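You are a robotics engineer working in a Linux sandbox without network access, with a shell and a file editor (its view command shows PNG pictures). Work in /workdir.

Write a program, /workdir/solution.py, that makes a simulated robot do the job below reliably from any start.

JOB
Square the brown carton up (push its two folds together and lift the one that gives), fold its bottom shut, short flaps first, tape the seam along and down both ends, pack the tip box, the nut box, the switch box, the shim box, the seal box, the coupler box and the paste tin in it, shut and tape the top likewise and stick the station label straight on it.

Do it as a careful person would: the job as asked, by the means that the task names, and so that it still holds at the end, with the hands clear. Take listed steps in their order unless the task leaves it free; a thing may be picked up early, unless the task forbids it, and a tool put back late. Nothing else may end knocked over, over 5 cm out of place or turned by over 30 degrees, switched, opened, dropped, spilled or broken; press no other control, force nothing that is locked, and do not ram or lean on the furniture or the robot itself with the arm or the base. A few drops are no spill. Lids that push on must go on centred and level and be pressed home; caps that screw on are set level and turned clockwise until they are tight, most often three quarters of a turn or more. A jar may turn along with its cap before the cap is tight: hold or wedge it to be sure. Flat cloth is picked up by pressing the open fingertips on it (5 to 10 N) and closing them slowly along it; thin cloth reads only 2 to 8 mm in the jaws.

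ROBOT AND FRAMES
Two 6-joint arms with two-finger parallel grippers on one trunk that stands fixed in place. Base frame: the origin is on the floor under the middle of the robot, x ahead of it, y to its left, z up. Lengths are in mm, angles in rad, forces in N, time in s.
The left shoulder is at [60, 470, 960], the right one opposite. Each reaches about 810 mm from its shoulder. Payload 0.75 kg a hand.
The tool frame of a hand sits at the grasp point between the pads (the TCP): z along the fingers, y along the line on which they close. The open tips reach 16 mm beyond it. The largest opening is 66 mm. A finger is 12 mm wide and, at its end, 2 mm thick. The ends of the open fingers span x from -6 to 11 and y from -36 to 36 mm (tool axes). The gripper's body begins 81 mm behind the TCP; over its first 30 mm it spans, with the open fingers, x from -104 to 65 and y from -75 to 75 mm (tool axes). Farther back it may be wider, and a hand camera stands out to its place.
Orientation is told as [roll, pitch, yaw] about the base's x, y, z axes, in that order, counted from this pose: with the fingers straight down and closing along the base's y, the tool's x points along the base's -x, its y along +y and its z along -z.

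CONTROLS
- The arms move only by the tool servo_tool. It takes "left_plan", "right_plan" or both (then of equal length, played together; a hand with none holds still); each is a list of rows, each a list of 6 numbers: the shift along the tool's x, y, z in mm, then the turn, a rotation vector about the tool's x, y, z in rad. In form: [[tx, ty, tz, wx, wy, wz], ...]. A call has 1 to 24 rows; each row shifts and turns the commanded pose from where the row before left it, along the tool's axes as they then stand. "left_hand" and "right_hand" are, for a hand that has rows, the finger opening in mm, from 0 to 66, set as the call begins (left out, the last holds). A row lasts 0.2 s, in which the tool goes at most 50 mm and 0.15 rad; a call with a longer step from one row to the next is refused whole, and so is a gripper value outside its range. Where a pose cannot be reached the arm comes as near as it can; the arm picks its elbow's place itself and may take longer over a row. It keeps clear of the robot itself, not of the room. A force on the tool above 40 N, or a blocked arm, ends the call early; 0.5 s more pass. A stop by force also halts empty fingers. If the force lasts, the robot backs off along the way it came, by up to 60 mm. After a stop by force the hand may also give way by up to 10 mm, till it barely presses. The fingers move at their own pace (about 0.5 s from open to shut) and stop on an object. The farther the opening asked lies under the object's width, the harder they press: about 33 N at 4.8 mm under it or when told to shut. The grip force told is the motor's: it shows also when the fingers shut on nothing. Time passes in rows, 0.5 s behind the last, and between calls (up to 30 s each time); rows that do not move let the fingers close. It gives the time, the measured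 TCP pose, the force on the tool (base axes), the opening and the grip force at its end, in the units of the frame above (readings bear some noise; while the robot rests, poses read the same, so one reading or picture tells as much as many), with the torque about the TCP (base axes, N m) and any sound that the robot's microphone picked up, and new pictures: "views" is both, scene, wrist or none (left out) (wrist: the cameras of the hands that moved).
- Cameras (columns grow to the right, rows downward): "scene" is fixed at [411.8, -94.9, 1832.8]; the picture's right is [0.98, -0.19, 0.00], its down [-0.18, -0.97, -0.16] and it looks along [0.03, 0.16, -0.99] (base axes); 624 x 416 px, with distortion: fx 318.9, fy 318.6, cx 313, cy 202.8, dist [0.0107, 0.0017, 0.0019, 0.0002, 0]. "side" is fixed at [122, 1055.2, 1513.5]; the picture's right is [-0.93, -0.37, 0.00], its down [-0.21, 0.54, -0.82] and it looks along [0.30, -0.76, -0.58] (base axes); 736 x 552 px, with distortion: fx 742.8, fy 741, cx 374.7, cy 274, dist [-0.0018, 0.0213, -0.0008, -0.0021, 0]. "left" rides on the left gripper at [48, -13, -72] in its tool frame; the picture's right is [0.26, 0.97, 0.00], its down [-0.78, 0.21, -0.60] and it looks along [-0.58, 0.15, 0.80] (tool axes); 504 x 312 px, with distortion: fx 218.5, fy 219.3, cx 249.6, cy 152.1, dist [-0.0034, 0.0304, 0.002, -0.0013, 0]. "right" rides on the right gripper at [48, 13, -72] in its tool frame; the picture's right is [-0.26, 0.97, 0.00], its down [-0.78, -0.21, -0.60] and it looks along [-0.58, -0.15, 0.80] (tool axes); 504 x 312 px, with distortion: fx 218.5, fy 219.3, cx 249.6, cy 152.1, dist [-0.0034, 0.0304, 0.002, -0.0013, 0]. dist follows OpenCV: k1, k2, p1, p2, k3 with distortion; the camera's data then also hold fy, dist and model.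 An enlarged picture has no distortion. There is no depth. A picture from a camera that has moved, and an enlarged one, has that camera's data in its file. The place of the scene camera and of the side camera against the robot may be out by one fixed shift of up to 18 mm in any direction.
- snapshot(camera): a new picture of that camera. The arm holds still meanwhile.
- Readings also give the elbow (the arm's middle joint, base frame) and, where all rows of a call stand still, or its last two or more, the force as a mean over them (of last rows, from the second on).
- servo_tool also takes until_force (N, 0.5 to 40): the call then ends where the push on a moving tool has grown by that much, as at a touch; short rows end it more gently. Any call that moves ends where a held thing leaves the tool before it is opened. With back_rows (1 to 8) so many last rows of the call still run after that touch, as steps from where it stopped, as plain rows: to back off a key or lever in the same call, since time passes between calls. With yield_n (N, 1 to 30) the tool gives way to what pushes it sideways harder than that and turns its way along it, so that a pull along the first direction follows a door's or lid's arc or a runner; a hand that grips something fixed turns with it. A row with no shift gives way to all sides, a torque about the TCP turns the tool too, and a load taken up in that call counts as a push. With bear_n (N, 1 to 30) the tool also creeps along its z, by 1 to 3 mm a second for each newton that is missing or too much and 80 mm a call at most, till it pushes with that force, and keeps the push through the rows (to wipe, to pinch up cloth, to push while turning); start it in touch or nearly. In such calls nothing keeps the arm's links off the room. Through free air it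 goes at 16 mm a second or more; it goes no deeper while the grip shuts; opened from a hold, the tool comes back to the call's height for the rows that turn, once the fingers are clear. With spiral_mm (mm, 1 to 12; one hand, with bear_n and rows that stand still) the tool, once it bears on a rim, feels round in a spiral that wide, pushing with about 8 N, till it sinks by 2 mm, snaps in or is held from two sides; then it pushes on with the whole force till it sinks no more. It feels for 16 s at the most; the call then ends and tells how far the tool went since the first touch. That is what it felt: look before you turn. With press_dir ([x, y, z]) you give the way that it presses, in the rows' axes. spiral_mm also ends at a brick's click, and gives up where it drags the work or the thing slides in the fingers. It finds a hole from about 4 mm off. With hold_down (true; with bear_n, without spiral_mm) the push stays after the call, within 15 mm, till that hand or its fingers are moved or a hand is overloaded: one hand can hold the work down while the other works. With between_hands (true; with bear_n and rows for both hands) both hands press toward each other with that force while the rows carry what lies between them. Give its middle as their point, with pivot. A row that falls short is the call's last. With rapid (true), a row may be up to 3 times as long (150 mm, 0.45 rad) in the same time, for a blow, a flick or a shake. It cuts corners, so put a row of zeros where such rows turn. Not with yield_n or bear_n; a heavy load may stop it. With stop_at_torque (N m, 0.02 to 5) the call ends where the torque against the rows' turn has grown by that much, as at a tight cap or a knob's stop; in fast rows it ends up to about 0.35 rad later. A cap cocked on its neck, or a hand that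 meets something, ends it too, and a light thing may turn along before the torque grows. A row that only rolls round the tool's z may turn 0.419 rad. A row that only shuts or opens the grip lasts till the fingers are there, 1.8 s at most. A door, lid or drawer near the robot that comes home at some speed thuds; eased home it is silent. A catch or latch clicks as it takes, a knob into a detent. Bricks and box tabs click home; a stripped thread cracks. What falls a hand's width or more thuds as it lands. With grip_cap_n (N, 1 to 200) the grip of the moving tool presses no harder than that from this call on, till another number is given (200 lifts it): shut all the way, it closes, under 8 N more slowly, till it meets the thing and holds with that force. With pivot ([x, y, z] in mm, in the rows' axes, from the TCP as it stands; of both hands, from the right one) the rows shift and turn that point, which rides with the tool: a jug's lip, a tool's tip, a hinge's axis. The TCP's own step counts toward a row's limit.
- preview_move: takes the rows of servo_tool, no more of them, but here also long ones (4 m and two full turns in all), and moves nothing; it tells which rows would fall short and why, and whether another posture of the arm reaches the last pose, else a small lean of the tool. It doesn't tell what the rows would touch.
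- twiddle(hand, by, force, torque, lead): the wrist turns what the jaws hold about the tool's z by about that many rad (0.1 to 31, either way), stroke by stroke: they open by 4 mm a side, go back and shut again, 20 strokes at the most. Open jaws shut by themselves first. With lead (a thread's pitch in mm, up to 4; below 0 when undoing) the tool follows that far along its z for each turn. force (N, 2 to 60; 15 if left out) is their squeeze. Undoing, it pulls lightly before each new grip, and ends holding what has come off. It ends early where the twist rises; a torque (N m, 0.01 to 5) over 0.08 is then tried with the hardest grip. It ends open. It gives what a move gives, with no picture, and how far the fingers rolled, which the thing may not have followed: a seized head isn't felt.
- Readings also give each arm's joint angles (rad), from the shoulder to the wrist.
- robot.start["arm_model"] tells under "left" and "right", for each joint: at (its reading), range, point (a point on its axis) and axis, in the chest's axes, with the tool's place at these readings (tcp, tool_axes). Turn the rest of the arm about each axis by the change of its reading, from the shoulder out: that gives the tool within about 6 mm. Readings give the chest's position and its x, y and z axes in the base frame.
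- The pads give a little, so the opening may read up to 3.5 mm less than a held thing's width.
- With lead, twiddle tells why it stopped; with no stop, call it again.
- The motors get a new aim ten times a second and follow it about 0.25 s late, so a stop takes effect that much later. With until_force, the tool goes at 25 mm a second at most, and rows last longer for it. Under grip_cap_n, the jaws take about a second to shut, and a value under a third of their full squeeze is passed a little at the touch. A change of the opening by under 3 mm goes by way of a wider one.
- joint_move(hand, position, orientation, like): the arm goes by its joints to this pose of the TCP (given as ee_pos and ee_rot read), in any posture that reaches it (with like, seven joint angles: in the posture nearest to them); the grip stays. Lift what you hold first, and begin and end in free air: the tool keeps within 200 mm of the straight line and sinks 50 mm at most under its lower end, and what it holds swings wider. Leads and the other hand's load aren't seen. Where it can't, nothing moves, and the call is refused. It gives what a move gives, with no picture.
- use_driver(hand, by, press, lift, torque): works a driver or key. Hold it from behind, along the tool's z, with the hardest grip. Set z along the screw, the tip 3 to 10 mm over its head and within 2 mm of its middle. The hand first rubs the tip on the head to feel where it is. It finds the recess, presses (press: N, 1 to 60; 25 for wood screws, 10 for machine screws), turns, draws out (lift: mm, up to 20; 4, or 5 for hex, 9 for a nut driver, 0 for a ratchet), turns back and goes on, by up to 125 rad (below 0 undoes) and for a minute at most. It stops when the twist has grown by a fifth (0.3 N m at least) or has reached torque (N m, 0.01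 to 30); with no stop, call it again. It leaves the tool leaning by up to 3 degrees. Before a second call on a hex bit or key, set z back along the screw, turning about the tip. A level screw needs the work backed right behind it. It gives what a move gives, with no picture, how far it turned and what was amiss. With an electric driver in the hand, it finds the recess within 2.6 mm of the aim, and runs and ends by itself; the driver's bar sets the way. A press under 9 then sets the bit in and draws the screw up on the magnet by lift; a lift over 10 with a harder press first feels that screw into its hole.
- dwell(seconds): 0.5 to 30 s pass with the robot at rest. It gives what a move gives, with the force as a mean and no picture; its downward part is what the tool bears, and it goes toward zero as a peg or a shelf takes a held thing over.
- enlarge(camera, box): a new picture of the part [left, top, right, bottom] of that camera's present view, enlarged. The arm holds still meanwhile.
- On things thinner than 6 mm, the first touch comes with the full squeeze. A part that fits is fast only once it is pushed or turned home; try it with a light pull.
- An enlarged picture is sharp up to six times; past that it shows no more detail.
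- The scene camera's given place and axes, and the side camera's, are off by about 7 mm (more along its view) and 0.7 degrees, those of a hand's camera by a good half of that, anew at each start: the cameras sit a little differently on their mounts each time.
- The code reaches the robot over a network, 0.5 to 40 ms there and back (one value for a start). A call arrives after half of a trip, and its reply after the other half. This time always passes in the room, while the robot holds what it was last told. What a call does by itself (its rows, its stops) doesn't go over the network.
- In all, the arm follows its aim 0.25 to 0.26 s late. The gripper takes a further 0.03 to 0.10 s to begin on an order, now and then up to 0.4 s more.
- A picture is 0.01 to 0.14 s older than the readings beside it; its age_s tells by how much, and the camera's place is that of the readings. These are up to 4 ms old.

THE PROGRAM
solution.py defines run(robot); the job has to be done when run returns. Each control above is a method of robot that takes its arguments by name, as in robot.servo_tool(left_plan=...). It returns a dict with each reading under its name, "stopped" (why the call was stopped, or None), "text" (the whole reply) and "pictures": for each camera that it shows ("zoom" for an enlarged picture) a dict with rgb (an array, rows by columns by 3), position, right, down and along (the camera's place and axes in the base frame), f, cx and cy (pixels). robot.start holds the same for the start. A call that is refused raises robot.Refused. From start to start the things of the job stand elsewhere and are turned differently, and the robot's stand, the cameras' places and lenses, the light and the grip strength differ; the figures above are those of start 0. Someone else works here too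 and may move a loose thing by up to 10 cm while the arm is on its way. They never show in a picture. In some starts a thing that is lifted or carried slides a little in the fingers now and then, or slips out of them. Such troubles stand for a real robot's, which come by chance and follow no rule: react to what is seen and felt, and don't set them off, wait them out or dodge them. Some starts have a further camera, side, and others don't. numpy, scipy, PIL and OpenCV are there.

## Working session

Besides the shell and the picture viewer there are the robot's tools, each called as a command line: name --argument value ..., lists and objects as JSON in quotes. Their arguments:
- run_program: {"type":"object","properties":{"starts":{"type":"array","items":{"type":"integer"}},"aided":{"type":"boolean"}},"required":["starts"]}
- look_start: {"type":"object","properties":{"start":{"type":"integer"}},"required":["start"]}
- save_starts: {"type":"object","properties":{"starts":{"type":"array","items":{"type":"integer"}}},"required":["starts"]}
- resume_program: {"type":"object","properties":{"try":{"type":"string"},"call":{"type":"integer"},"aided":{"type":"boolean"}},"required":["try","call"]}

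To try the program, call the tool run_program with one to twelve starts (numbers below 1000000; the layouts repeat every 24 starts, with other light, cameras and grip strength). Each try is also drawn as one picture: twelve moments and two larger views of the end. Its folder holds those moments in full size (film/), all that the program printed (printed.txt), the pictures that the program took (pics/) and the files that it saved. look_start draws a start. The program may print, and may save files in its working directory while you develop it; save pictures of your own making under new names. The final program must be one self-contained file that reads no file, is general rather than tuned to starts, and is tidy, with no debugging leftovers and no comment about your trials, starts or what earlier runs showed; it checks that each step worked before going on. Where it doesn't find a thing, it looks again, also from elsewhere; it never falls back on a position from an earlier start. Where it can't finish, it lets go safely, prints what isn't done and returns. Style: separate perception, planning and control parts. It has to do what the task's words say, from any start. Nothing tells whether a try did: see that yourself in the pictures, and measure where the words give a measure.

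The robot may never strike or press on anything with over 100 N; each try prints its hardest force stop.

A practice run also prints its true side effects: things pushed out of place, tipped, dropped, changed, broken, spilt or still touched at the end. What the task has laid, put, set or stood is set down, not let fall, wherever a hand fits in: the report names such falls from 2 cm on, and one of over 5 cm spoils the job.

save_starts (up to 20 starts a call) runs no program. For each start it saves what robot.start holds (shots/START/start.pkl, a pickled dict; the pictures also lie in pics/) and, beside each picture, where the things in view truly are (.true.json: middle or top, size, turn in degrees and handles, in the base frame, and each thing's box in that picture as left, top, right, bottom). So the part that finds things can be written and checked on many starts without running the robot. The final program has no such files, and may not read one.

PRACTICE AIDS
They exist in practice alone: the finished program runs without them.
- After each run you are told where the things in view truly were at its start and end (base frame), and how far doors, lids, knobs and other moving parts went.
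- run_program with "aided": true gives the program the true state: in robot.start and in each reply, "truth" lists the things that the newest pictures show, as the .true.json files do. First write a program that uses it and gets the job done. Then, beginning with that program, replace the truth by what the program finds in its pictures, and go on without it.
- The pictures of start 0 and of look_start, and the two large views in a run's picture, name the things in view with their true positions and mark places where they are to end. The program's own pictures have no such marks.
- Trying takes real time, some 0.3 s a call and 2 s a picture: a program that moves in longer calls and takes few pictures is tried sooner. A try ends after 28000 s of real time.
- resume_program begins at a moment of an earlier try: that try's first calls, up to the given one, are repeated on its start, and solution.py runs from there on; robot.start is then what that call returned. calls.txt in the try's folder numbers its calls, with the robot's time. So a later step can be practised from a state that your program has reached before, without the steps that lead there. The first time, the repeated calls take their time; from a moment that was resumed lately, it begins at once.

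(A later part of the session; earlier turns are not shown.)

```bash
cd /workdir && sed -n 1,520p src/job.py
```

```text
# ---------------------------------------------------------------------------
# The job
# ---------------------------------------------------------------------------

PARKED = vec(-0.3, -0.5, 2.0, 0, 1.2, 0)
HANGING = vec(0.4, 0, 1.7, 0, 1.4, -2.4)     # the right arm, about, with the tape gun hanging from it
NO_PUSH = np.zeros(3)
ASKEW = (0, -5, 5, -9, 9)
SHARES = np.linspace(0, 1, 9)
ALONG_FOLD = dict(along=(0, -18, 18, -36, 36))


class Job:
    """The steps of the job, and what they know of the things."""

    def __init__(self, robot):
        self.rig = Rig(robot)
        self.left, self.right = self.rig.left, self.rig.right
        self.eyes = Eyes(self.rig)
        self.planner = Planner(self.rig.arms.values())
        self.carton, self.gun, self.feeder, self.label = Carton(), Gun(), Feeder(), Label()
        self.goods = packing_list()
        self.edge = None        # the table's near edge
        self.gun_place = None   # where the gun was taken from, until it is back
        self.passes = 0         # how many strips have been begun with the present grip on the gun
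        self.laying = None      # the plan for laying the label, once that has left the feeder
        self.hidden = None      # a thing that the hands hide in the present step
        self.touched = None     # the thing that the hands have gone to work on in the present step

    def steps(self):
        def closing(end):
            return [(f'folding the short {end} flaps', self.fold_short_flaps),
                    ('turning the carton to the tape gun', self.present),
                    (f'folding the long {end} flaps', self.fold_long_flaps),
                    ('fetching the tape gun', self.fetch_gun),
                    (f'taping the {end}', self.tape),
                    ('putting the tape gun back', self.return_gun)]

        return [('finding the things', self.survey),
                ('squaring the carton up', self.square),
                ('standing it on its top', self.stand),
                *closing('bottom'),
                ('sliding the carton back', self.slide_back),
                ('turning it over', self.turn_over),
                *((f'packing the {good.name}', functools.partial(self.pack, good)) for good in self.goods),
                *closing('top'),
                ('sticking the label on', self.stick_label),
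                ('pressing the label down', self.press_label),
                ('having the label straight', self.check_label)]

    # Mishaps

    def attempt(self, name, step, tries=8):
        """Does a step, and again after a mishap. Each step goes on from the state that it finds."""
        self.hidden = self.touched = None
        for count in range(tries):
            try:
                if count:
                    self.recover()
                return step()
            except (Failed, self.rig.robot.Refused) as failure:
                print(f'While {name}: {failure}')
        raise Failed(name)

    def recover(self):
        """Takes note of what has slipped, brings the hands into free air and finds the things in work again."""
        for arm in self.rig.arms.values():
            if arm.lost:
                self.touched = arm.held
                arm.held.state[:2] = (arm.held.state[:2] + arm.held.pose[0][:2]) / 2
                arm.take(None)
        for arm in self.rig.arms.values():
            if not arm.steady:
                self.withdraw(arm)
        if self.touched and not self.touched.arm:
            self.touched.upset, self.touched = True, None
        self.carton.let_go()
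        if self.edge and not self.look() and not self.left.steady:
            self.find(self.carton)
        for thing in self.planner.things[1:]:
            if thing.upset:
                self.find(thing)

    def withdraw(self, arm):
        self.rig.go(arm, arm.target, push=NO_PUSH)
        if arm.opening < 12 and not arm.held:
            self.rig.grip(arm, 14)
        for _ in range(3):
            pose = self.planner.retreat(arm)
            if pose:
                self.rig.go(arm, pose, speed=80)

    def give_up(self):
        """Sets down what the hands hold and takes them out of the way, as far as that can be done."""
        self.left.steady = False
        for action in (self.recover, self.return_gun, self.return_good, lambda: self.park(self.left, self.right)):
            with contextlib.suppress(Failed, self.rig.robot.Refused):
                action()

    # Moving about and looking

    def travel(self, arm, joints, opening=None):
        if opening not in (None, arm.asked):
            self.rig.grip(arm, opening)
        route = self.planner.route(arm, joints)
        if not route:
            raise Failed(f'the {arm.name} arm has no free way')
        for stop in route:
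            self.rig.swing(arm, stop)

    def park(self, *arms):
        for arm in arms:
            if np.abs(arm.joints - PARKED).max() > 0.1:
                self.travel(arm, PARKED)

    def plan(self, arm, grasp, stages, options, scenes=None, **how):
        plan = self.planner.choose(arm, grasp, stages, options, scenes or self.planner.obstacles(), **how)
        if plan.score < -0.6:
            raise Failed(f'the {arm.name} hand has no room to work')
        return plan

    def approach(self, arm, opening, grasp, stages, options, scenes=None, **how):
        """Plans a grasp, takes the arm to its first stage and gives the chosen way."""
        plan = self.plan(arm, grasp, stages, options, scenes, opening=opening, **how)
        self.travel(arm, plan.track[0], opening)
        return plan.way

    def around(self, carton=None, pose=None):
        """The obstacles with the carton in another state or pose, or without it."""
        return self.planner.obstacles([self.carton], carton.blocks(pose) if carton else ())

    def locate(self, thing, cameras, span=110):
        others = [good for good in self.goods if good is not thing and good in self.planner.things]
        return self.eyes.locate(thing, cameras, span, others if thing in self.goods else ())

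    def look(self, *hands):
        """Measures the carton without moving the arms. Tells whether it was seen."""
        return self.locate(self.carton, ('scene', *hands))

    def find(self, thing, span=110):
        """Finds a thing with the scene camera or, with the arms out of the way, from several sides."""
        if not thing.upset and self.locate(thing, ['scene'], span):
            return
        self.park(*(arm for arm in (self.left, self.right) if not arm.busy))
        if self.locate(thing, ['scene'], span + 120):
            return
        arm = self.left if thing.state[1] > 0 else self.right
        for joints in viewpoints(arm, thing.middle + EZ * 50):
            if not arm.busy and self.planner.route(arm, joints):
                self.travel(arm, joints)
                if self.locate(thing, [arm.name], span + 60):
                    return
        raise Failed(f'the {thing.name} is not to be seen')

    def confirm(self, thing, *views):
        """Measures a thing again just before the hands touch it. Raises Failed if they have to begin anew."""
        before = thing.pose
        if not any(self.locate(thing, view) for view in views or [['scene']]) and self.hidden is not thing:
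            self.hidden = thing
            self.find(thing)
            raise Failed(f'the {thing.name} was out of sight')
        distance, angle = gap(before, thing.pose)
        if distance > 15 or angle > 0.15:
            raise Failed(f'the {thing.name} has been moved')
        self.touched = thing

    def drag(self, arm, opening, thing, goal):
        """Slides a thing over the table to where its copy goal is, with the fingertips on its top."""
        options = dict(side=(0, -45, 90, -90, 180, 45, 135, -135), lean=(10, 20, 30, 42, 52))
        press = self.approach(arm, opening, press_top, [(thing, 50), (thing, 0), (goal, 0), (goal, 50)], options)
        self.confirm(thing, ['scene'], [arm.name])
        self.rig.go(arm, press(thing, 0), speed=60)
        self.rig.go(arm, [press(thing, -2), press(goal, -2)], push=-6 * EZ, speed=60)
        self.rig.go(arm, [press(goal, 0), press(goal, 90)], push=NO_PUSH)
        thing.state[:] = goal.state
        self.find(thing)

    # The steps

    def survey(self):
        self.rig.move(raised(self.left, 1100), raised(self.right, 1100))
        self.park(self.left, self.right)
        overview = self.eyes.picture('scene', vec(450, 0, TABLE), 560)
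        overview.camera.grey = table_grey([overview])
        things = [self.carton, self.gun, self.feeder, *self.goods]
        self.planner.things = []
        for thing in things:
            self.find(thing, 130 if thing is self.carton else 220)
            self.planner.things.append(thing)
        board = Board()
        if self.eyes.locate(board, span=160):
            self.planner.things.append(board)
        pictures = [self.eyes.picture('scene', self.carton.middle, self.carton.VIEW)]
        believed = overview.camera.pose()
        for arm in (self.left, self.right):
            for joints in viewpoints(arm, self.carton.middle):
                self.travel(arm, joints)
                pictures.append(self.eyes.picture(arm.name))
            self.park(arm)
        self.confirm(self.carton)
        if not self.eyes.calibrate(self.carton, pictures):
            raise Failed('the cameras do not agree on the carton')
        correction = compose(overview.camera.pose(), inverse(believed))
        for thing in self.planner.things[1:]:
            thing.state[:2] = compose(correction, thing.pose)[0][:2]
        for thing in things[1:]:
            self.find(thing)
        self.edge = table_edge(overview)

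    def fold_plans(self, carton):
        """The plans of both hands for opening the flat carton."""
        return (self.planner.choose(self.left, functools.partial(stop_fold, carton),
                                    [(0, 80, 25), (0, 1, 25), (30, 1, 30)], ALONG_FOLD, self.around(), opening=0),
                self.planner.choose(self.right, functools.partial(fork_fold, carton),
                                    [(0, -10, 110), (0, -10, -3), (15, 0), *((a, -25) for a in range(45, 136, 30))],
                                    ALONG_FOLD, self.around(), opening=62))

    def square(self):
        """Pushes the folds together, lifts the right one and bends the carton well past square, so that it stays."""
        rig, left, right, carton = self.rig, self.left, self.right, self.carton

        def ease(carton):
            return min(plan.score for plan in self.fold_plans(carton))

        if carton.state[carton.SKEW] > 75:
            return
        for _ in range(2):
            if ease(carton) < 0.2:
                slides = itertools.product(range(-25, 76, 25), range(-24, 25, 12), (0, -6, 6))
                self.drag(right, 66, carton, self.planner.free_place(carton, slides, ease))
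        plans = self.fold_plans(carton)
        if ease(carton) < -0.6:
            raise Failed('there is no room round the carton')
        self.travel(left, plans[0].track[0], 0)
        self.travel(right, plans[1].track[0], 62)
        stop, fork = (plan.way for plan in plans)
        self.confirm(carton)
        rig.move([stop(0, 80, 25), stop(0, 20, 25)], [fork(0, -10, 110), fork(0, -10, 60)])
        rig.move(stop(0, 1, 25), fork(0, -10, -7), speed=60)
        up = 1.5 + right.give[2]
        rig.go(right, fork(0, -10, up), speed=40)
        rig.go(right, fork(0, 2, up), speed=40)
        line = unit((stop(0, 0, 25)[0] - fork(0, 0)[0]) * (1, 1, 0))
        rig.move(left.target, right.target, speed=40, push=dict(left=-18 * line, right=18 * line))
        if (right.give - left.give) @ line > 30:
            raise Failed('the fingers have slipped off a fold')
        rig.go(right, fork(10, 3), speed=50)
        rig.move([left.target] * 2, [fork(20, 3), fork(30, 3)], speed=60, push=dict(left=-9 * line, right=9 * line))
        if (left.give - right.give) @ line > 8:
            rig.go(right, [fork(15, 3), fork(0, 0, up)], speed=60)
            raise Failed('the carton has risen without opening')
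        rise = ((40, 0, 25), (50, 8, 25), (60, 16, 26), (70, 24, 28), (82, 30, 30))     # angle, slide, lean
        rig.move([stop(slide, 3, lean) for _, slide, lean in rise], [fork(a, 3 - slide) for a, slide, _ in rise],
                 speed=60, push=dict(left=-5 * line, right=5 * line - 2 * EZ))
        rig.go(right, right.target, push=3.5 * line - 15 * EZ)
        rig.move([stop(15, 18, 30), stop(-10, 70, 30)], [fork(88, -27), fork(97, -27)], speed=80,
                 push=dict(left=NO_PUSH, right=3 * line - 12 * EZ))
        rig.go(left, stop(-110, 160, 25))
        rig.go(right, [fork(a, -27) for a in range(107, 136, 7)], push=line - 5 * EZ, speed=70)
        rig.pause(10)
        rig.go(right, [fork(a, -27) for a in range(135, 89, -9)], push=-5 * EZ, speed=70)
        rig.go(right, [right.target, drawn_back(right.target, 80)], push=NO_PUSH, speed=60)
        carton.state[:2] += line[:2] * (85 * cosd(carton.state[carton.SKEW]) - 43)
        carton.state[carton.SKEW] = 90
        if not self.look('left') or carton.state[carton.SKEW] < 70:
            raise Failed('the carton did not stay open')

    def carry(self, x, y, yaw, roll=0, force=5.0):
        """Takes the carton between both hands to another place: sliding it, or rolling it about its length.

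        For rolling, the jaws of the two hands stand crosswise, so that it cannot swivel between two fingertips.
        """
        rig, carton = self.rig, self.carton
        if roll:
            grasp, opening, leans = hold_wall, 56, (0, 15, -15, 30, -30, 42, -42)
            spins, options = {HEAD: (45, 135, -45, -135, 0, 180), TAIL: (90, -90)}, dict(first=leans, last=leans)
        else:
            grasp, opening, leans = touch_wall, 0, (0, 20, -20, 40, -40, 55, 70)
            spins = dict.fromkeys((HEAD, TAIL), (0, 180))
            options = dict(out=((45, 45), (60, 60), (35, 35), (60, 35)), first=leans, last=leans)
        stages = carriage(carton, x, y, yaw, roll)
        stages = [(*stages[0], 25, 20), *stages, (*stages[-1], 25, 20)]
        scenes = [self.around(carton, stage[0]) for stage in stages]
        holds = [self.approach(arm, opening, functools.partial(grasp, side), stages, dict(spin=spins[side], **options),
                               scenes) for arm, side in ((self.left, HEAD), (self.right, TAIL))]
        self.confirm(carton)
        stages = carriage(carton, x, y, yaw, roll)

        def move(*stages, squeeze=0.0, **how):
            ways = [[hold(*stage) for stage in stages] for hold in holds]
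            inward = unit(ways[1][len(stages) // 2][0] - ways[0][len(stages) // 2][0]) * squeeze
            rig.move(*ways, push=dict(left=inward, right=-inward), **how)

        move((*stages[0], 14))
        move(stages[0], speed=50)
        move(stages[0], squeeze=force)
        try:
            for first in (1, 5):
                move(*stages[first:first + 4], squeeze=force, speed=130)
        finally:
            (place, axes), done = min(stages, key=lambda stage: np.dot(gap(holds[1](*stage), rig.right.pose), (1, 99)))
            carton.state[carton.SKEW] = 90
            carton.rest_at(*place[:2], azimuth(axes[:, 0]), round((carton.state[carton.ROLL] + roll * done) / 90) * 90)
        move(stages[-1], speed=50)
        move((*stages[-1], 12), (*stages[-1], 25, 20), speed=80)
        seen = self.look()
        if roll and not self.eyes.sees_into(carton):
            carton.tip_back()
            raise Failed('the carton has not come upright')
        if not seen:
            self.find(carton)

    def present(self):
        carton, packed = self.carton, self.carton.lower.any()
        for reach in (575, 585, 595):
            self.carry(*self.planner.bench(carton, self.gun, self.right, self.edge), force=16 if packed else 5)
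            if taping_reach(carton, self.gun, self.right) < reach:
                return
        raise Failed('the carton stands too far off')

    def stand(self):
        if self.carton.state[Carton.ROLL]:
            self.carry(max(400, self.edge + 100), 35, 92, 90)

    def slide_back(self):
        self.carry(max(375, self.edge + 100), 20, 92)

    def turn_over(self):
        if self.carton.flaps.any():
            self.carry(max(400, self.edge + 88), 65, 92, 180 - self.carton.state[Carton.ROLL], force=8)

    def fold_short_flaps(self):
        """Folds both short flaps at once, so that the carton stays put, and past level, so that they stay down."""
        rig, carton = self.rig, self.carton
        angles = np.linspace(0, 135, 8)
        stages = [(0, 20), *zip(angles)]
        scenes = [self.around(carton.folded(carton.flaps[FAR], a, carton.flaps[NEAR], a)) for a, *_ in stages]
        options = dict(spin=(0, 180), out=(32, 28), near=(0, 10))
        right = self.plan(self.right, functools.partial(push_short, carton, TAIL), stages, options, scenes, opening=0)
        left = self.plan(self.left, functools.partial(push_short, carton, HEAD), stages, options, scenes, opening=0,
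                         partner=swept(self.right, right.track, 0))
        self.travel(self.left, left.track[0], 0)
        self.travel(self.right, right.track[0], 0)
        self.confirm(carton)

        def move(*stages, **how):
            rig.move(*([plan.way(*stage) for stage in stages] for plan in (left, right)), **how)

        move((0, 20), *zip(angles[:4]), speed=90)
        carton.flaps[[HEAD, TAIL]] = 78
        move(*zip(angles[4:]), speed=60, push=dict(left=-6 * EZ, right=-6 * EZ))
        rig.pause(8)
        move(*zip(angles[:2:-1]), (angles[2], 10), push=dict(left=NO_PUSH, right=NO_PUSH))
        if not self.look(*HANDS):
            self.find(carton)
        if carton.flaps[[HEAD, TAIL]].min() < 62:
            raise Failed('the short flaps do not stay down')

    def fold_long_flaps(self):
        """Holds the short flaps down until the far flap is over them, and ends with the left hand on the seam."""
        rig, left, right, carton = self.rig, self.left, self.right, self.carton

        def scenes(*pairs):
            return [self.around(carton.folded(far, 90, near, 90)) for far, near in pairs]

        far, near = carton.flaps[[FAR, NEAR]]
        pinch = self.approach(left, 30, functools.partial(pinch_far, carton), [(far, 55), (far,), (42,), (70,)],
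                              dict(pitch=(15, 25, 5)), self.around())
        wedge = max(far, near) < 15 and self.approach(right, 66, functools.partial(wedge_shorts, carton),
                                                      [(120,), (-5,)], dict(pitch=(72, 80)), self.around())
        self.confirm(carton, ['scene', *HANDS], ['scene'])
        across, far = carton.pose[1][:, 1], carton.flaps[FAR]
        rig.move([pinch(far, 45), pinch(far)], [wedge(100), wedge(30)] if wedge else None, speed=90)
        if wedge:
            rig.go(right, wedge(-5), speed=40)
        rig.grip(left, 0)
        if left.opening < 1.5:
            raise Failed('the jaws have missed the far flap')
        carton.flaps[FAR] = max(far, 12)
        rig.go(left, [pinch(a) for a in np.linspace(far, 42, 4)[1:]], speed=80, push=1.5 * across - EZ)
        if wedge:
            rig.go(right, [wedge(20), wedge(120)], 40)
        rig.go(left, [pinch(55), pinch(70)], speed=80, push=-3 * EZ)
        carton.flaps[:] = 70, 88, near, 88
        fold = self.approach(right, 0, functools.partial(push_near, carton), [(0, 25), (45,), (90,)],
                             dict(toward=(-70, -55, -85)), scenes((70, 0), (70, 45), (70, 90)))
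        rig.go(right, fold(0))
        rig.move([left.target] * 3, [fold(a) for a in (15, 30, 45)], speed=70,
                 push=dict(left=2 * across - 3 * EZ, right=-1.5 * across))
        rig.move([left.target] * 3, [fold(a) for a in (60, 75, 90)], speed=70, push=dict(left=-3 * EZ, right=-8 * EZ))
        rig.go(left, [pinch(55), pinch(40)], push=NO_PUSH)
        rig.grip(left, 30)
        rig.go(left, pinch(40, 45))
        hold = self.plan(left, functools.partial(straddle, carton), [(40, 20), (90,)], dict(pitch=(38, 48)),
                         scenes((40, 90), (90, 90)), opening=52, like=left.joints).way
        rig.go(left, [shifted(hold(40, 25), carton.pose[1][:, 0] * 70), hold(40, 15)], 52)
        carton.flaps[:] = 40, 90, 90, 90
        self.look()
        carton.flaps[FAR] = 88
        rig.go(left, [hold(a) for a in (50, 70, 90)], speed=70, push=-5 * EZ)
        rig.bear(left, 20)
        rig.go(right, [fold(90, 10), drawn_back(fold(90, 40), 80)], push=NO_PUSH)
        if abs(left.pose[0][2] - hold(90)[0][2]) > 9:
            raise Failed('the flaps are not shut')
        carton.flaps[:] = 90
        self.look()
        left.steady = True

    def restore_gun(self):
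        """Takes a gun that has fallen awkwardly from above, and lays it flat at its place."""
        rig, right, gun, place = self.rig, self.right, self.gun, self.gun_place
        roll = 52 * gun.standing
        stages = [(gun, 70), (gun, 0), (gun, 20), (place, 20), (place, 2, roll), (place, 30, roll / 2), (place, 90)]
        clasp = self.approach(right, 55, clasp_gun, stages, dict(spin=(180, 0), pitch=(65, 78, 90)))
        self.confirm(gun, ['scene'], ['right'])
        rig.go(right, clasp(gun, 0), speed=60)
        rig.grip(right, 0)
        rig.go(right, [clasp(*stage) for stage in stages[2:5]], speed=70)
        rig.grip(right, 55)
        rig.go(right, [clasp(*stage) for stage in stages[5:]], speed=70)
        gun.state[:], gun.standing, gun.upset = place.state, False, True
        self.find(gun)
        if gun.standing:
            raise Failed('the tape gun does not lie flat')

    def lift_gun(self):
        rig, right, gun = self.rig, self.right, self.gun
        gun.hold[:], self.passes = gun.HOLD, 0
        picking = functools.partial(pick_gun, gun), [(70,), (35,), (0,)], dict(askew=ASKEW)
        ease = self.planner.choose(right, *picking, self.planner.obstacles(), opening=50, like=HANGING).score
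        if self.gun_place and (gun.standing or ease < -0.2):
            self.restore_gun()
        pick = self.approach(right, 50, *picking, like=HANGING)
        self.confirm(gun, ['scene'], ['right'])
        rig.go(right, [pick(35), pick(0)], speed=80)
        rig.grip(right, 0)
        if not 17 < right.opening < 28:
            raise Failed('the jaws have missed the handle')
        self.gun_place = self.gun_place or copy.deepcopy(gun)
        right.take(gun)
        rig.go(right, [pick(35), pick(70)], speed=80)
        gun.state[:] = self.gun_place.state

    def swing_gun(self, goal):
        """Takes the held gun along the way between its place (0) and the carton (1)."""
        plan = self.plan(self.right, functools.partial(carry_gun, self.gun, self.carton), list(zip(SHARES)),
                         dict(height=(1240, 1215, 1265), swerve=(0, 50, 100)), like=HANGING, touching=False)
        here = min(SHARES, key=lambda share: gap(plan.way(share), self.right.target)[1])
        if here == 0 < goal:
            self.travel(self.right, plan.track[0])
        if here != goal:
            self.rig.go(self.right, [plan.way(share) for share in np.linspace(here, goal, len(SHARES))], speed=120)

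    def fetch_gun(self):
        if not self.gun.arm:
            self.lift_gun()
        self.swing_gun(1)

    def roll(self, *stages, speed=40, felt=0.0, **how):
        """Takes the gun through stages of taping; felt is how much higher the carton feels than it looks."""
        poses = [shifted(roll_gun(self.carton, self.gun, *stage), EZ * felt) for stage in stages]
        self.rig.go(self.right, poses, speed=speed, **how)

    def rewind_gun(self):
        """Takes the gun off the carton, so that the tape snaps, and back over it to the tail."""
        along, across, up = compose(inverse(self.carton.pose), self.gun.pose)[0]
        if along > -WALL - 12 and abs(across) < 120:
            self.rig.go(self.right, self.right.target, push=NO_PUSH)
            down_head = along > 0 and up < Carton.TOP
            away = [(WALL + 20, -40, 50), (WALL + 90, -35, 20)] if down_head else []
            self.roll(*away, (along + 70 * down_head, 40, 12), (-165, 40, 20), GUN_READY, speed=110)

    def tape_wall(self, stages, rips, felt=0.0):
        """Rolls the gun along an end wall, just hard enough for the tape: more would pry the jaws open.

        From the fourth stage on, it ends once so many rips of the tape have been heard.
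        Gives how much higher than that stage it had to go.
        """
        right, out, effort, sag = self.right, np.sign(stages[0][0]), 5.5, 0.0
        self.roll(stages[0], felt=felt)
        for index, (along, up, tilt) in enumerate(stages):
            for _ in range(4):
                sag += 0.6 * (right.give[2] - sag)
                self.roll((along, up, tilt, 0.9 * out * effort), felt=felt - sag,
                          push=-out * effort * self.carton.pose[1][:, 0])
                missing = Gun.PRESS - right.side_force
                effort = min(effort + missing, 12)
                if missing < 0.3:
                    break
            if index >= 3 and max(self.rig.strips) >= rips:
                break
        late = max(up - stages[3][1], 0)
        self.roll((along, stages[3][1] + late, tilt), felt=felt - sag / 2, push=NO_PUSH, speed=80)
        return late

    def tape_seam(self, stages, felt):
        """Rolls the gun along the seam, and gives how much higher that feels than it looks."""
        for stage in stages:
            self.roll(stage, felt=felt, push=-10 * EZ, wait=1)
            if np.hypot(*self.right.give[:2]) > 16:
                raise Failed('the roller has caught on an edge')
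            felt = np.clip(felt + self.right.give[2], -14, 18)
        return felt

    @contextlib.contextmanager
    def listening(self, part, rips):
        """Checks that the tape is heard to rip off the roll all along a part of the strip, and not to snap."""
        rips += max(self.rig.strips)
        yield rips
        if max(self.rig.strips) < rips:
            raise Failed(f'the tape has not taken hold all over the {part}')

    def ready_gun(self):
        """Brings both hands to where a strip begins. A grip on the gun that has slid or failed twice is renewed."""
        left, carton, gun = self.left, self.carton, self.gun
        if gun.arm and (gun.slid or self.passes > 1):
            self.return_gun()
        if not gun.arm:
            self.fetch_gun()
        self.rewind_gun()
```

```bash
cd /workdir && sed -n 520,730p src/job.py
```

```text
        self.rewind_gun()
        if compose(inverse(carton.pose), left.pose)[0][1] < -30:
            self.shift_hold(functools.partial(straddle, carton, 90), pitch=(38, 48))
        self.rig.bear(left, 20)
        self.roll(GUN_READY)
        self.eyes.measure_hold(gun)
        if gun.slid:
            raise Failed('the tape gun has slid in the jaws')
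        self.passes += 1

    def tape(self):
        """Rolls one strip up the tail, along the seam and down the head, and tears it off."""
        rig, left, carton = self.rig, self.left, self.carton
        self.ready_gun()
        rig.strips = [0]
        with self.listening('tail', 3) as rips:
            felt = self.tape_wall(UP_TAIL, rips)
        with self.listening('seam', 7):
            with self.listening('first half of the seam', 3):
                self.roll(*ONTO_SEAM, felt=felt)
                felt = self.tape_seam(FIRST_HALF, felt)
            self.shift_hold(functools.partial(hold_far, carton), toward=(115, 100, 130), pitch=(50, 40))
            rig.bear(left, 22)
            felt = self.tape_seam(SECOND_HALF, felt)
        with self.listening('head', 3) as rips:
            self.roll(*OFF_SEAM, felt=felt, push=NO_PUSH, speed=80)
            self.tape_wall(DOWN_HEAD, rips, felt)
        self.rewind_gun()
        left.steady = False
        rig.go(left, [left.target, drawn_back(shifted(left.target, EZ * 40), 60)], push=NO_PUSH)
        self.park(left)

    def shift_hold(self, grasp, **options):
        """Moves the left hand to another spot on the shut flaps."""
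        self.rig.go(self.left, [self.left.target, drawn_back(self.left.target, 60)], push=NO_PUSH)
        hold = self.approach(self.left, 52, grasp, [(35,), (0,)], options)
        self.rig.go(self.left, hold(0), speed=60)

    def return_gun(self):
        """Lays the gun where it was taken from. It is taken up again if it comes to lie elsewhere."""
        rig, right, gun = self.rig, self.right, self.gun
        if self.gun_place and not gun.arm:
            self.check_gun()
        if not self.gun_place:
            return
        if gun.arm:
            self.rewind_gun()
            self.swing_gun(0)
        else:
            self.lift_gun()
        lay = self.approach(right, None, functools.partial(pick_gun, gun), [(70,), (35,), (0,)],
                            dict(askew=ASKEW, ahead=(0, 7, 14)), like=HANGING)
        rig.go(right, [lay(35), lay(22)], speed=60)
        rest = rig.lower(right, lay, (12, 6, 0, -6))
        right.take(None)
        rig.go(right, lay(min(rest, 0)), wait=2)
        rig.grip(right, 50)
        rig.go(right, [lay(35), lay(70)])
        if not self.check_gun():
            raise Failed('the tape gun is not at its place')

    def check_gun(self):
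        """Tells whether the gun is seen to lie where it was taken from."""
        gun, place = self.gun, self.gun_place
        self.find(gun)
        if np.linalg.norm(gun.middle - place.middle) < 22 and gap(gun.pose, place.pose)[1] < 0.2:
            self.gun_place = None
        return not self.gun_place

    def pick_plan(self, good, copied=None):
        return self.planner.choose(self.left, functools.partial(pick_good, copied or good), [(10, 65), (0,), (70,)],
                                   dict(spin=good.SPINS), self.planner.obstacles([good]),
                                   opening=good.opening, touching=False)

    def pick_up(self, good):
        """Takes a good off the table. One that leaves the fingers no room is drawn clear first."""
        rig, left = self.rig, self.left
        if self.pick_plan(good).score < 0:
            slides = [(x, y, 0) for x in range(-150, 91, 30) for y in range(-120, 121, 30)
                      if good.state[0] + x > self.edge + 45]
            goal = self.planner.free_place(good, slides, lambda copied: self.pick_plan(good, copied).score)
            self.drag(left, 14, good, goal)
        plan = self.pick_plan(good)
        if plan.score < -0.2:
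            raise Failed(f'there is no room round the {good.name}')
        self.travel(left, plan.track[0], good.opening)
        self.confirm(good, ['left'], ['scene'])
        rig.go(left, [plan.way(10, 35), plan.way(0)], speed=80)
        rig.grip(left, 0)
        if abs(left.opening + 2 - good.size[1]) > 5:
            rig.grip(left, 66)
            raise Failed(f'the jaws have missed the {good.name}')
        left.take(good)
        rig.go(left, plan.way(70))

    def pack(self, good):
        """Sets a good down in its slot, unless it has slipped out of the jaws into the carton."""
        rig, left, carton = self.rig, self.left, self.carton
        self.park(self.right)
        if not good.arm:
            if carton.holds(good):
                return
            self.pick_up(good)
        self.look()
        stow = self.approach(left, None, functools.partial(stow_good, carton, good), [(210,), (120,), (60,), (12,)], {})
        self.confirm(carton, ['scene'], ['scene', 'left'])
        rig.go(left, [stow(200), stow(50)], speed=110)
        rest, tilt = rig.lower(left, stow, (38, 28, 18, 10, 4, -2, -8)), abs(good.slot.tilt)
        good.state[:] = *good.pose[0][:2], carton.state[2]
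        left.take(None)
        self.planner.things.remove(good)
        rig.go(left, stow(rest - 2, tilt / 4), good.size[1] + 8 + tilt / 3, wait=2)
        rig.go(left, [stow(rest + 35, tilt / 4), stow(210)])

    def return_good(self):
        """Sets a held good back on the table."""
        good = self.left.held
        if good:
            lay = self.approach(self.left, None, functools.partial(pick_good, good), [(70,), (20,)],
                                dict(spin=good.SPINS))
            self.rig.lower(self.left, lay, (20, 10, 4, -2))
            self.left.take(None)
            self.rig.grip(self.left, 66)
            self.rig.go(self.left, lay(70))

    def peel_plan(self, pinch):
        return self.planner.choose(self.right, functools.partial(pinch_label, self.feeder, **pinch),
                                   [(-45, 50), (-29, 0), (0, 0), (-20, 110)], dict(pitch=(35, 42)),
                                   self.planner.obstacles(), opening=30)

    def lay_plan(self, pinch):
        return self.planner.choose(self.right, functools.partial(lay_label, self.carton, **pinch),
                                   [(40, 130), (2, 14), (-40, 16)], dict(spin=(180, 0), side=(1, -1), pitch=(35, 42)),
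                                   self.planner.obstacles(), opening=20)

    def peel_label(self):
        """Peels the label off the feeder, with a pinch that also serves to lay it down."""
        rig, right = self.rig, self.right

        def ease(pinch):
            score = self.peel_plan(pinch).score
            return min(score, self.lay_plan(pinch).score, 0.7) if score > -0.6 else score

        self.find(self.carton)
        pinch = max((dict(askew=askew, roll=roll) for askew in (0, 20, -20, 35, -35, 50, -50, 65, -65)
                     for roll in (90, -90)), key=ease)
        if ease(pinch) < -0.6:
            raise Failed('the right hand has no room to work')
        peel, lay = self.peel_plan(pinch), self.lay_plan(pinch)
        self.travel(right, peel.track[0], 30)
        self.confirm(self.feeder, ['scene'], ['right'])
        rig.go(right, [peel.way(-29, 0), peel.way(0, 0)], speed=60)
        rig.grip(right, 0)
        rig.go(right, peel.way(-20, 5), speed=25)
        self.laying, self.touched = lay, None
        self.label.grip = tip_at(Label.PINCH, aim(pinch['askew'], 0, pinch['roll']))
        right.take(self.label)
        rig.go(right, peel.way(-20, 110), speed=75)

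    def stick_label(self):
        """Touches the label's hanging end down on the carton and lays the rest after it."""
        rig, right, label = self.rig, self.right, self.label
        if not self.laying:
            self.peel_label()
        if label.arm:
            _, lay, track = self.laying
            self.travel(right, track[0])
            self.look()
            label.lie_on(self.carton, lay.keywords['side'], lay.keywords['spin'])
            rig.go(right, lay(43, 90))
            right.take(None)
            rig.go(right, [lay(100 - 99 * cosd(a), 99 * sind(a)) for a in (50, 40, 30, 20, 8)], speed=40)
            rig.grip(right, 20)
            rig.go(right, [lay(-40, 16), lay(-40, 80)], speed=50)
        self.park(right)
        if not self.locate(label, ['scene']) and self.locate(self.feeder, ['scene']):
            self.laying = None
            raise Failed('the label is still on the feeder')
        self.find(label)

    def press_label(self):
        """Dabs the label down, from its middle to its ends."""
        rig, right = self.rig, self.right
        dab = self.approach(right, 40, functools.partial(dab_label, self.label), [(0, 60), (46, 0), (-46, 0)],
                            dict(spin=(0, 180), lean=(0, 15, -15)))
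        for along in (0, 23, 46, -23, -46):
            rig.go(right, [dab(along, 20), dab(along, 6)], speed=90)
            rig.lower(right, functools.partial(dab, along), (-3, -7))
            rig.go(right, dab(along, 20))
        rig.go(right, dab(-46, 80))
        self.park(self.left, right)

    def check_label(self):
        self.find(self.carton)
        self.find(self.label)
        askew = abs(wrap(self.label.state[2] - self.carton.state[2], 180))
        if askew > 8:
            raise Failed(f'the label is {askew:.0f} degrees askew')


def run(robot):
    job = Job(robot)
    steps = job.steps()
    for index, (name, step) in enumerate(steps):
        try:
            job.attempt(name, step)
        except Failed:
            job.give_up()
            print('Not done:', ', '.join(name for name, _ in steps[index:]))
            return
    print('The carton is packed, taped and labelled.')
```

```bash
cd /workdir && cat src/plan.py
```

```text
# ---------------------------------------------------------------------------
# Planning
# ---------------------------------------------------------------------------

# The table top, the robot's platform and the feet of its arms.
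FURNITURE = [(vec(*centre), np.eye(3), vec(*half)) for centre, half in (
    ((700, 0, TABLE - 100), (480, 900, 100)), ((0, 0, 803), (180, 620, 30)),
    ((60, 470, 900), (70, 70, 90)), ((60, -470, 900), (70, 70, 90)))]

# Stages of taping: the roller's place along and above the seam, and the gun's tilt.
WALL, SEAM = Carton.END + Gun.ROLLER, Gun.ROLLER - 1
GUN_READY = -160, -44, 7
UP_TAIL = [(-WALL, up, tilt) for up, tilt in ((-45, 6), (-34, 7), (-24, 8), (-17, 9), (-12, 10), (-8, 12), (-3, 12))]
ONTO_SEAM = [(-WALL, SEAM + 20, 17), (-111, SEAM + 20, 12), (-111, SEAM + 6, 12)]
FIRST_HALF = [(-111, SEAM, 12), (-109, SEAM, 12), (-60, SEAM, 8), (10, SEAM, 0)]
SECOND_HALF = [(65, SEAM, 12), (114, SEAM, 12)]
OFF_SEAM = [(WALL - 10, SEAM + 6, 20), (WALL + 4, SEAM + 6, 45)]
DOWN_HEAD = [(WALL, up, tilt) for up, tilt in ((-8, 52), (-20, 54), (-32, 55), (-46, 55), (-52, 55), (-58, 55))]

BENCH = vec(395, -60, 150)      # the carton's place and yaw at which both arms get at its flaps best

Plan = namedtuple('Plan', 'score way track')


class Planner:
    """Chooses ways for the arms that keep them clear of the things, of each other and of their limits."""

    def __init__(self, arms):
        self.arms = list(arms)
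        self.things = []
        self.random = np.random.default_rng(0)

    def obstacles(self, without=(), extra=()):
        things = [thing for thing in self.things if not thing.arm and thing not in without]
        return Blocks([*FURNITURE, *extra, *(block for thing in things for block in thing.blocks())])

    def beside(self, thing, extra=()):
        """What else stands on the table."""
        return Blocks([*extra, *(block for other in self.things if other is not thing for block in other.blocks())])

    def partner(self, arm):
        """The spheres of the other arm."""
        other, = (a for a in self.arms if a is not arm)
        return arm_spheres(other, other.joints)

    @staticmethod
    def clearance(arm, joints, blocks, partner=None, opening=None, touching=False):
        """The least distance of an arm from the blocks, the other arm and itself.

        With touching, the fingertips and what they hold may meet the blocks.
        """
        centres, radii = arm_spheres(arm, joints, opening)
        loose = slice((len(arm.cargo) + FINGERTIPS) * touching, -4)
        distances = [blocks.distance(centres[loose]) - radii[loose],
                     cdist(centres[:-13], centres[-10:]) - radii[:-13, None] - radii[-10:] + 12]
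        if partner is not None:
            distances.append(cdist(centres, partner[0]) - radii[:, None] - partner[1] - 8)
        return min(d.min() for d in distances)

    def rate(self, arm, joints, poses, scenes, partner=None, opening=None, touching=True):
        """How good a way is, from 0 (just possible) to 1, and its track of joint angles."""
        track = arm.trace(joints, poses)
        if track is None:
            return -np.inf, None
        margins = [arm.slack(track) / 0.25, (0.62 - np.abs(np.diff(track, axis=0)).max()) / 0.3,
                   np.abs(track[:, 4]).min() / 0.25]
        places, room = np.array([arm.pose_at(q)[0] for q in track]), 1
        for pose, blocks in zip(poses, scenes if isinstance(scenes, list) else itertools.repeat(scenes)):
            joints = arm.nearest(pose, track[np.linalg.norm(places - pose[0], axis=1).argmin()])
            lean = gap(pose, arm.pose_at(joints))[1]
            room = min(room, self.clearance(arm, joints, blocks, partner, opening, touching) / 10,
                       -2 * lean if lean > 0.02 else 1)
        margins = np.minimum([*margins, room], 1)
        return 0.7 * margins.min() + 0.3 * margins.mean() * (margins.min() > 0), track

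    def choose(self, arm, grasp, stages, options, scenes, like=None, **how):
        """The best plan for going through the poses grasp(*stage, **option).

        options lists each parameter's values, the preferred ones first. The arm may
        begin in either posture, unless like gives joint angles to keep near to.
        """
        best = Plan(-np.inf, None, None)
        for ranks in sorted(itertools.product(*(range(len(values)) for values in options.values())), key=sum):
            cost = 0.04 * sum(ranks)
            if best.score > 0.96 - cost:
                break
            way = functools.partial(grasp, **{key: options[key][rank] for key, rank in zip(options, ranks)})
            if any(max(map(arm.slack, arm.postures(way(*stages[end]))), default=-1) < 0.02 for end in (0, -1)):
                continue
            poses = [way(*stage) for stage in stages]
            postures = arm.postures(poses[0])
            for joints in postures if like is None else [min(postures, key=lambda q: np.abs(q - like).sum())]:
                score, track = self.rate(arm, joints, poses, scenes, **how)
                score -= cost + 0.004 * np.abs(joints - arm.joints).sum()
                best = max(best, Plan(score, way, track), key=lambda plan: plan.score)
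        return best

    def bench(self, carton, gun, arm, edge):
        """The place and yaw to which the carton can slide so that the tape gun has the easiest run along it."""
        def strain(place):
            return max(taping_reach(carton.moved(*place), gun, arm), 535) + np.linalg.norm((place - BENCH) / (5, 5, 2))

        hand = compose(gun.pose, (vec(-275, 34.5, 0), np.eye(3))) + (vec(35, 80, 30),)
        others = self.beside(carton, [hand])
        xs = max(375, edge + 110) + np.arange(0, 61, 15)
        for place in sorted(itertools.product(xs, range(-130, -39, 10), range(135, 156, 5)), key=strain):
            if all(others.distance(carton.footprint(pose)).min() > 14 * share
                   for pose, share in carriage(carton, *place, 0)[:1:-1]):
                return place
        raise Failed('there is no room for taping')

    def free_place(self, thing, slides, ease):
        """A copy of a thing after the least of the slides (x, y, yaw) that leaves it clear and easy to work on."""
        others = self.beside(thing)
        for slide in sorted(slides, key=lambda slide: np.linalg.norm(np.multiply(slide, (1, 1, 5)))):
            way = [thing.moved(*thing.state[:3] + np.multiply(slide, share)) for share in np.linspace(0, 1, 4)]
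            first, *between, last = (others.distance(stop.footprint()).min() for stop in way)
            if last > 8 and min(between) > min(first, 0) and ease(way[-1]) > 0.45:
                return way[-1]
        raise Failed(f'there is no room round the {thing.name}')

    def retreat(self, arm):
        """A pose by which a hand comes away from what it is near to, or None if it is in free air or has no way."""
        blocks, partner = self.obstacles(), self.partner(arm)
        room, back = self.clearance(arm, arm.joints, blocks, partner), -arm.target[1][:, 2]
        for way in (back, unit(back + EZ), EZ) if room < 25 else ():
            pose = shifted(arm.target, way * 60)
            track = arm.trace(arm.goal, [pose])
            if track is not None and all(self.clearance(arm, q, blocks, partner) > min(room - 3, 5) for q in track):
                return pose
        return None

    def route(self, arm, goal, opening=None):
        """Joint angles by which an arm can swing to the goal through free air, or None."""
        blocks, partner, start = self.obstacles(), self.partner(arm), arm.joints
        ends = [(q, self.clearance(arm, q, blocks, partner, opening)) for q in (start, goal)]

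        def free(a, b):
            for joints in np.linspace(a, b, 3 + int(self.sweep(a, b) / 20))[1:]:
                need = min(30, *(room - 3 + 0.15 * self.sweep(q, joints) for q, room in ends))
                if arm.slack(joints) < -0.1 or self.clearance(arm, joints, blocks, partner, opening) < need:
                    return False
            return True

        lifts = sorted(itertools.product((0, 0.15, 0.3, 0.5, 0.8), repeat=2),
                       key=lambda lift: sum(lift) + np.count_nonzero(lift))
        detours = [[q - vec(0, k, 0, 0, 0, 0) for q, k in zip((start, goal), lift) if k] for lift in lifts]
        noise = self.random.normal(size=(500, 2, 6)) * vec(0.25, 0.3, 0.3, 0.3, 0.4, 0.3)
        detours += [list(np.array([start, goal]) + n - vec(0, 0.4, 0, 0, 0, 0)) for n in noise]
        for detour in detours:
            stops = [start, *detour, goal]
            if all(arm.slack(q) > 0 for q in detour) and all(map(free, stops, stops[1:])):
                return [q for a, b in zip(stops, stops[1:]) for q in self.split(arm, a, b)]
        return None

    @staticmethod
    def sweep(a, b):
        """About how far the hand's parts go between two postures."""
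        return np.linalg.norm((b - a) * vec(550, 550, 450, 200, 220, 120))

    def split(self, arm, a, b):
        """Cuts a swing into pieces that keep near enough to a straight line for the robot to take them as they are."""
        first, middle, last = (arm.pose_at(q)[0] for q in (a, (a + b) / 2, b))
        if np.linalg.norm(middle - (first + last) / 2) < 150 and middle[2] > min(first[2], last[2]) - 30:
            return [b]
        return self.split(arm, a, (a + b) / 2) + self.split(arm, (a + b) / 2, b)


def swept(arm, track, opening=None):
    """The spheres of an arm all along a track."""
    return tuple(map(np.concatenate, zip(*(arm_spheres(arm, joints, opening) for joints in track[::2]))))


def raised(arm, height):
    """The arm's target lifted to that height, and drawn in as far as its reach needs."""
    place, axes = arm.target
    wrist = vec(*place[:2], height) - axes[:, 2] * arm.HAND - arm.shoulder
    share = min(1, np.sqrt(560 ** 2 - wrist[2] ** 2) / np.hypot(*wrist[:2]))
    return vec(*(place[:2] + wrist[:2] * (share - 1)), height), axes


def drawn_back(pose, distance):
    return shifted(pose, -pose[1][:, 2] * distance)


def taping_reach(carton, gun, arm):
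    """How far the wrist has to go from the shoulder to tape a carton that stands so."""
    wrists = [drawn_back(roll_gun(carton, gun, *stage), arm.HAND)[0] for stage in UP_TAIL + DOWN_HEAD]
    return np.linalg.norm(wrists - arm.shoulder, axis=1).max()


def viewpoints(arm, place):
    """Postures, as unlike as can be, from which an arm's camera sees a place."""
    for toward, down, roll, wrist in ((0, 30, 135, 0), (120, 30, 135, 0), (90, 30, -135, 0), (60, 30, 135, 1),
                                      (90, 30, 90, 1), (60, 50, 0, 1), (120, 30, 135, 1), (0, 50, 0, 1)):
        hand = aim(toward * arm.sign, down, roll * arm.sign)
        postures = arm.postures(tip_at(place, hand, (-70, -12 * arm.sign, 250)))
        if postures and arm.slack(postures[wrist]) > 0:
            yield postures[wrist]


def carriage(carton, x, y, yaw, roll):
    """The carton's poses on its way to a new place, each with the share of the way that is done."""
    start, (old_yaw, old_roll), way = carton.pose, carton.state[[2, carton.ROLL]], []
    for share in np.linspace(0, 1, 7):
        axes = turn(EZ, old_yaw + (yaw - old_yaw) * share) @ turn(EX, old_roll + roll * share)
        place = vec(*(start[0][:2] * (1 - share) + vec(x, y) * share), carton.rest_height(axes))
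        way.append(((place + EZ * (20 if roll else 3), axes), share))
    return [(start, 0), *way, ((place, axes), 1)]


# The ways in which a hand meets a thing. Each gives a tool pose; the planner chooses the keyword parameters.

def press_top(thing, up, *, side, lean):
    """Fingertips on the middle of a thing's top. A hand that leans far is rolled so that its pads still touch first."""
    x, y, z = thing.pose[0]
    return tip_at((x, y, 2 * z - TABLE + up), aim(thing.state[2] + side, 90 - lean, 180 * (lean > 35)))


def stop_fold(carton, inward, up, lean, *, along):
    """Shut fingers standing on the table at the lying carton's left fold."""
    place, axes = carton.pose
    fold = (carton.LENGTH + carton.WIDTH * cosd(carton.state[carton.SKEW])) / 2
    spot = vec(*place[:2], TABLE + up) + axes @ vec(fold + 11 - inward, 0, along)
    return tip_at(spot, aim(carton.state[2], 90 + lean))


def fork_fold(carton, skew, inward, up=0.0, *, along):
    """Open jaws with the lower tip at the lying carton's right fold, as that rises to the given angle."""
    place, axes = carton.pose
    hinge = (carton.WIDTH * cosd(carton.state[carton.SKEW]) - carton.LENGTH) / 2
    skew = max(skew, carton.state[carton.SKEW] - 2)
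    spot = vec(hinge + inward - carton.WIDTH * cosd(skew), carton.THICK + up + carton.WIDTH * sind(skew), along)
    hand = aim(carton.state[2], np.interp(skew, (0, 15, 45, 95, 135), (75, 72, 60, 60, 45)), 90)
    return tip_at(vec(*place[:2], TABLE) + axes @ spot, hand, (0, -31, TIP))


def hold_wall(side, pose, share, off=0.0, up=0.0, *, spin, first, last):
    """Open fingertips, both on a short wall. The hand's slant goes from first to last on the way."""
    out, slant = EX * (2 - side), first + (last - first) * share
    hand = np.column_stack([np.cross(out, EZ), EZ, -out]) @ turn(EZ, spin) @ turn(EY, slant)
    spot = out * (Carton.LENGTH / 2 + Carton.THICK + off + 5.5 * sind(abs(slant)))
    return shifted(compose(pose, tip_at(spot, hand)), EZ * up)


def touch_wall(side, pose, share, off=0.0, up=0.0, *, spin, out, first, last):
    """Shut fingertips on a short wall.

    On the way, the wrist's outward lean runs through out, and its lean to the near side goes from first to last.
    """
    hand = leaning(spin, np.interp(share, (0.6, 1), out) * (2 - side), first + (last - first) * share)
    spot = vec((2 - side) * (Carton.LENGTH / 2 + Carton.THICK + 1 + off + 5.5 * abs(hand[0, 0])), 0, 10)
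    return shifted(compose(pose, tip_at(spot, hand)), EZ * up)


def on_flap(carton, side, angle, along, reach, off, hand):
    """Shut fingertips on the outside of a flap, so far from its hinge."""
    place, axes = carton.hinge(side, angle)
    along *= np.sign(axes[:2, 0].sum())
    spot = place + axes @ vec(along, 2.5 + 5.5 * abs(hand[:, 0] @ axes[:, 1]) + off, reach)
    return compose(carton.pose, tip_at(spot, hand))


def push_short(carton, side, angle, off=0.0, *, spin, out, near):
    """Fingertips that follow a short flap down. They near its hinge, so that the hand stays clear of the long flaps."""
    out = np.interp(angle, (0, 90, 135), (out + 30, out + 12, out))
    reach = np.interp(angle, (50, 110), (62, 27))
    return on_flap(carton, side, angle, 0, reach, off, leaning(spin, out * (2 - side), near))


def pinch_far(carton, angle, back=0.0, *, pitch):
    """Jaws on the head end of the far flap."""
    place, axes = carton.hinge(FAR, angle)
    return compose(carton.pose, tip_at(place + axes @ vec(-92 - back, 0, 60), turn(-EX, angle) @ aim(180, pitch)))


def wedge_shorts(carton, up, *, pitch):
    """Open fingers in the gap between the short flaps, which their backs hold down."""
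    spot = vec(0, -12 + max(0, up - 30) / 2, Carton.HINGE[HEAD] + up)
    return compose(carton.pose, tip_at(spot, aim(-90, pitch)))


def push_near(carton, angle, off=0.0, *, toward):
    """Fingertips that follow the near flap down."""
    return on_flap(carton, NEAR, angle, -10, 66, off, aim(toward, 25 + angle / 6))


def straddle(carton, angle, off=0.0, *, pitch):
    """Open fingertips that bring the far flap down and end on both sides of the seam."""
    return shifted(on_flap(carton, FAR, angle, 65, 60, off, aim(180, pitch)), carton.pose[1][:, 1] * 27)


def hold_far(carton, up, *, toward, pitch):
    """Open fingertips on the shut far flap, clear of the tape's way."""
    return compose(carton.pose, tip_at((10, -62, Carton.TOP + 5.5 * cosd(pitch) + up), aim(toward, pitch)))


def roll_gun(carton, gun, along, up, tilt, twist=0.0):
    """The gun nose down over the seam, its roller so far along it and above it, its handle tilted ahead.

    It is canted a little, so that pressing seats its tail in the palm. The hand is tilted
    further by the twist that the handle takes in the jaws when the roller is pressed sideways.
    """
    axes = turn(EY, tilt) @ np.column_stack([-EZ, -EX, EY]) @ turn(EY, 1)
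    grip = tip_at(gun.hold[:3], turn(EZ, twist) @ gun.grip[1])
    return compose(compose(carton.pose, (vec(along, 0, Carton.TOP + up), axes)), grip)


def pick_gun(gun, up, *, askew, ahead=0):
    """Jaws on the gun's handle, at its place on the table or a little ahead of it."""
    spot = gun.hold[:3] + vec(ahead + max(0, up - 35) / 2, 0, up)
    return compose(gun.home, tip_at(spot, aim(askew, max(gun.hold[3], gun.HOLD[3]), 180)))


def clasp_gun(gun, up, roll=0.0, *, spin, pitch):
    """Jaws from above on the gun's handle, rolled so far to the left."""
    place, axes = gun.home
    spot = place + axes @ vec(-190, gun.HOLD[1], -3) + EZ * up
    return tip_at(spot, turn(EZ, gun.state[2]) @ turn(-EX, roll) @ aim(0, pitch, spin))


def carry_gun(gun, carton, share, *, height, swerve):
    """The gun between its place and the carton. The jaws stay level, and its weight keeps its tail in the palm."""
    first, last = (drawn_back(pose, Arm.HAND)[0] for pose in (compose(gun.home, gun.grip),
                                                             roll_gun(carton, gun, *GUN_READY)))
    wrist = last + (first + (90, -swerve, 0) - last) * (1 - share ** vec(1, 2, 1))
    wrist[2] = np.interp(share, (0.7, 1), (height, last[2]))
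    yaw, pitch = np.interp(share, (0, 0.8), (-20, carton.state[2] - 270)), np.interp(share, (0.6, 1), (55, 90))
    axes = turn(EZ, yaw) @ turn(EY, pitch) @ turn(EZ, GUN_READY[2] * share ** 2)
    return tip_at(wrist, axes @ gun.grip[1], -EZ * Arm.HAND)


def pick_good(good, up, back=0.0, *, spin):
    """Jaws across a good on the table."""
    return compose((good.home[0] + EZ * up, turn(EZ, good.state[2] + spin)), drawn_back(good.grip, back))


def stow_good(carton, good, up, out=0.0):
    """A held good with its lowest edge so far above the carton's floor, and the hand's body between the long flaps."""
    along, _, tilt = good.slot
    axes = turn(EX, tilt)
    body = axes @ drawn_back(good.grip, 88)[0]
    spot = vec(along, np.sign(tilt) * (out - 2) - body[1], np.abs(axes[2]) @ good.size / 2 - Carton.FLOOR + up)
    return compose(compose(carton.pose, (spot, axes)), good.grip)


def pinch_label(label, ahead, up, *, askew, roll, pitch=35):
    """Jaws, one above the other, on the label's end, which they bend up."""
    spot = Label.PINCH + vec(ahead, 0, up)
    return compose(label.home, tip_at(spot, turn(EY, pitch) @ aim(askew, 0, roll)))


def lay_label(carton, ahead, up, *, side, spin, **grip):
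    """The same, over the label's place on the carton."""
    label = Label()
    label.lie_on(carton, side, spin)
    return pinch_label(label, ahead, up, **grip)


def dab_label(label, along, up, *, spin, lean):
    """Open fingertips across the stuck label."""
    return compose(label.home, tip_at((along, 0, up), leaning(spin, lean, 0)))
```

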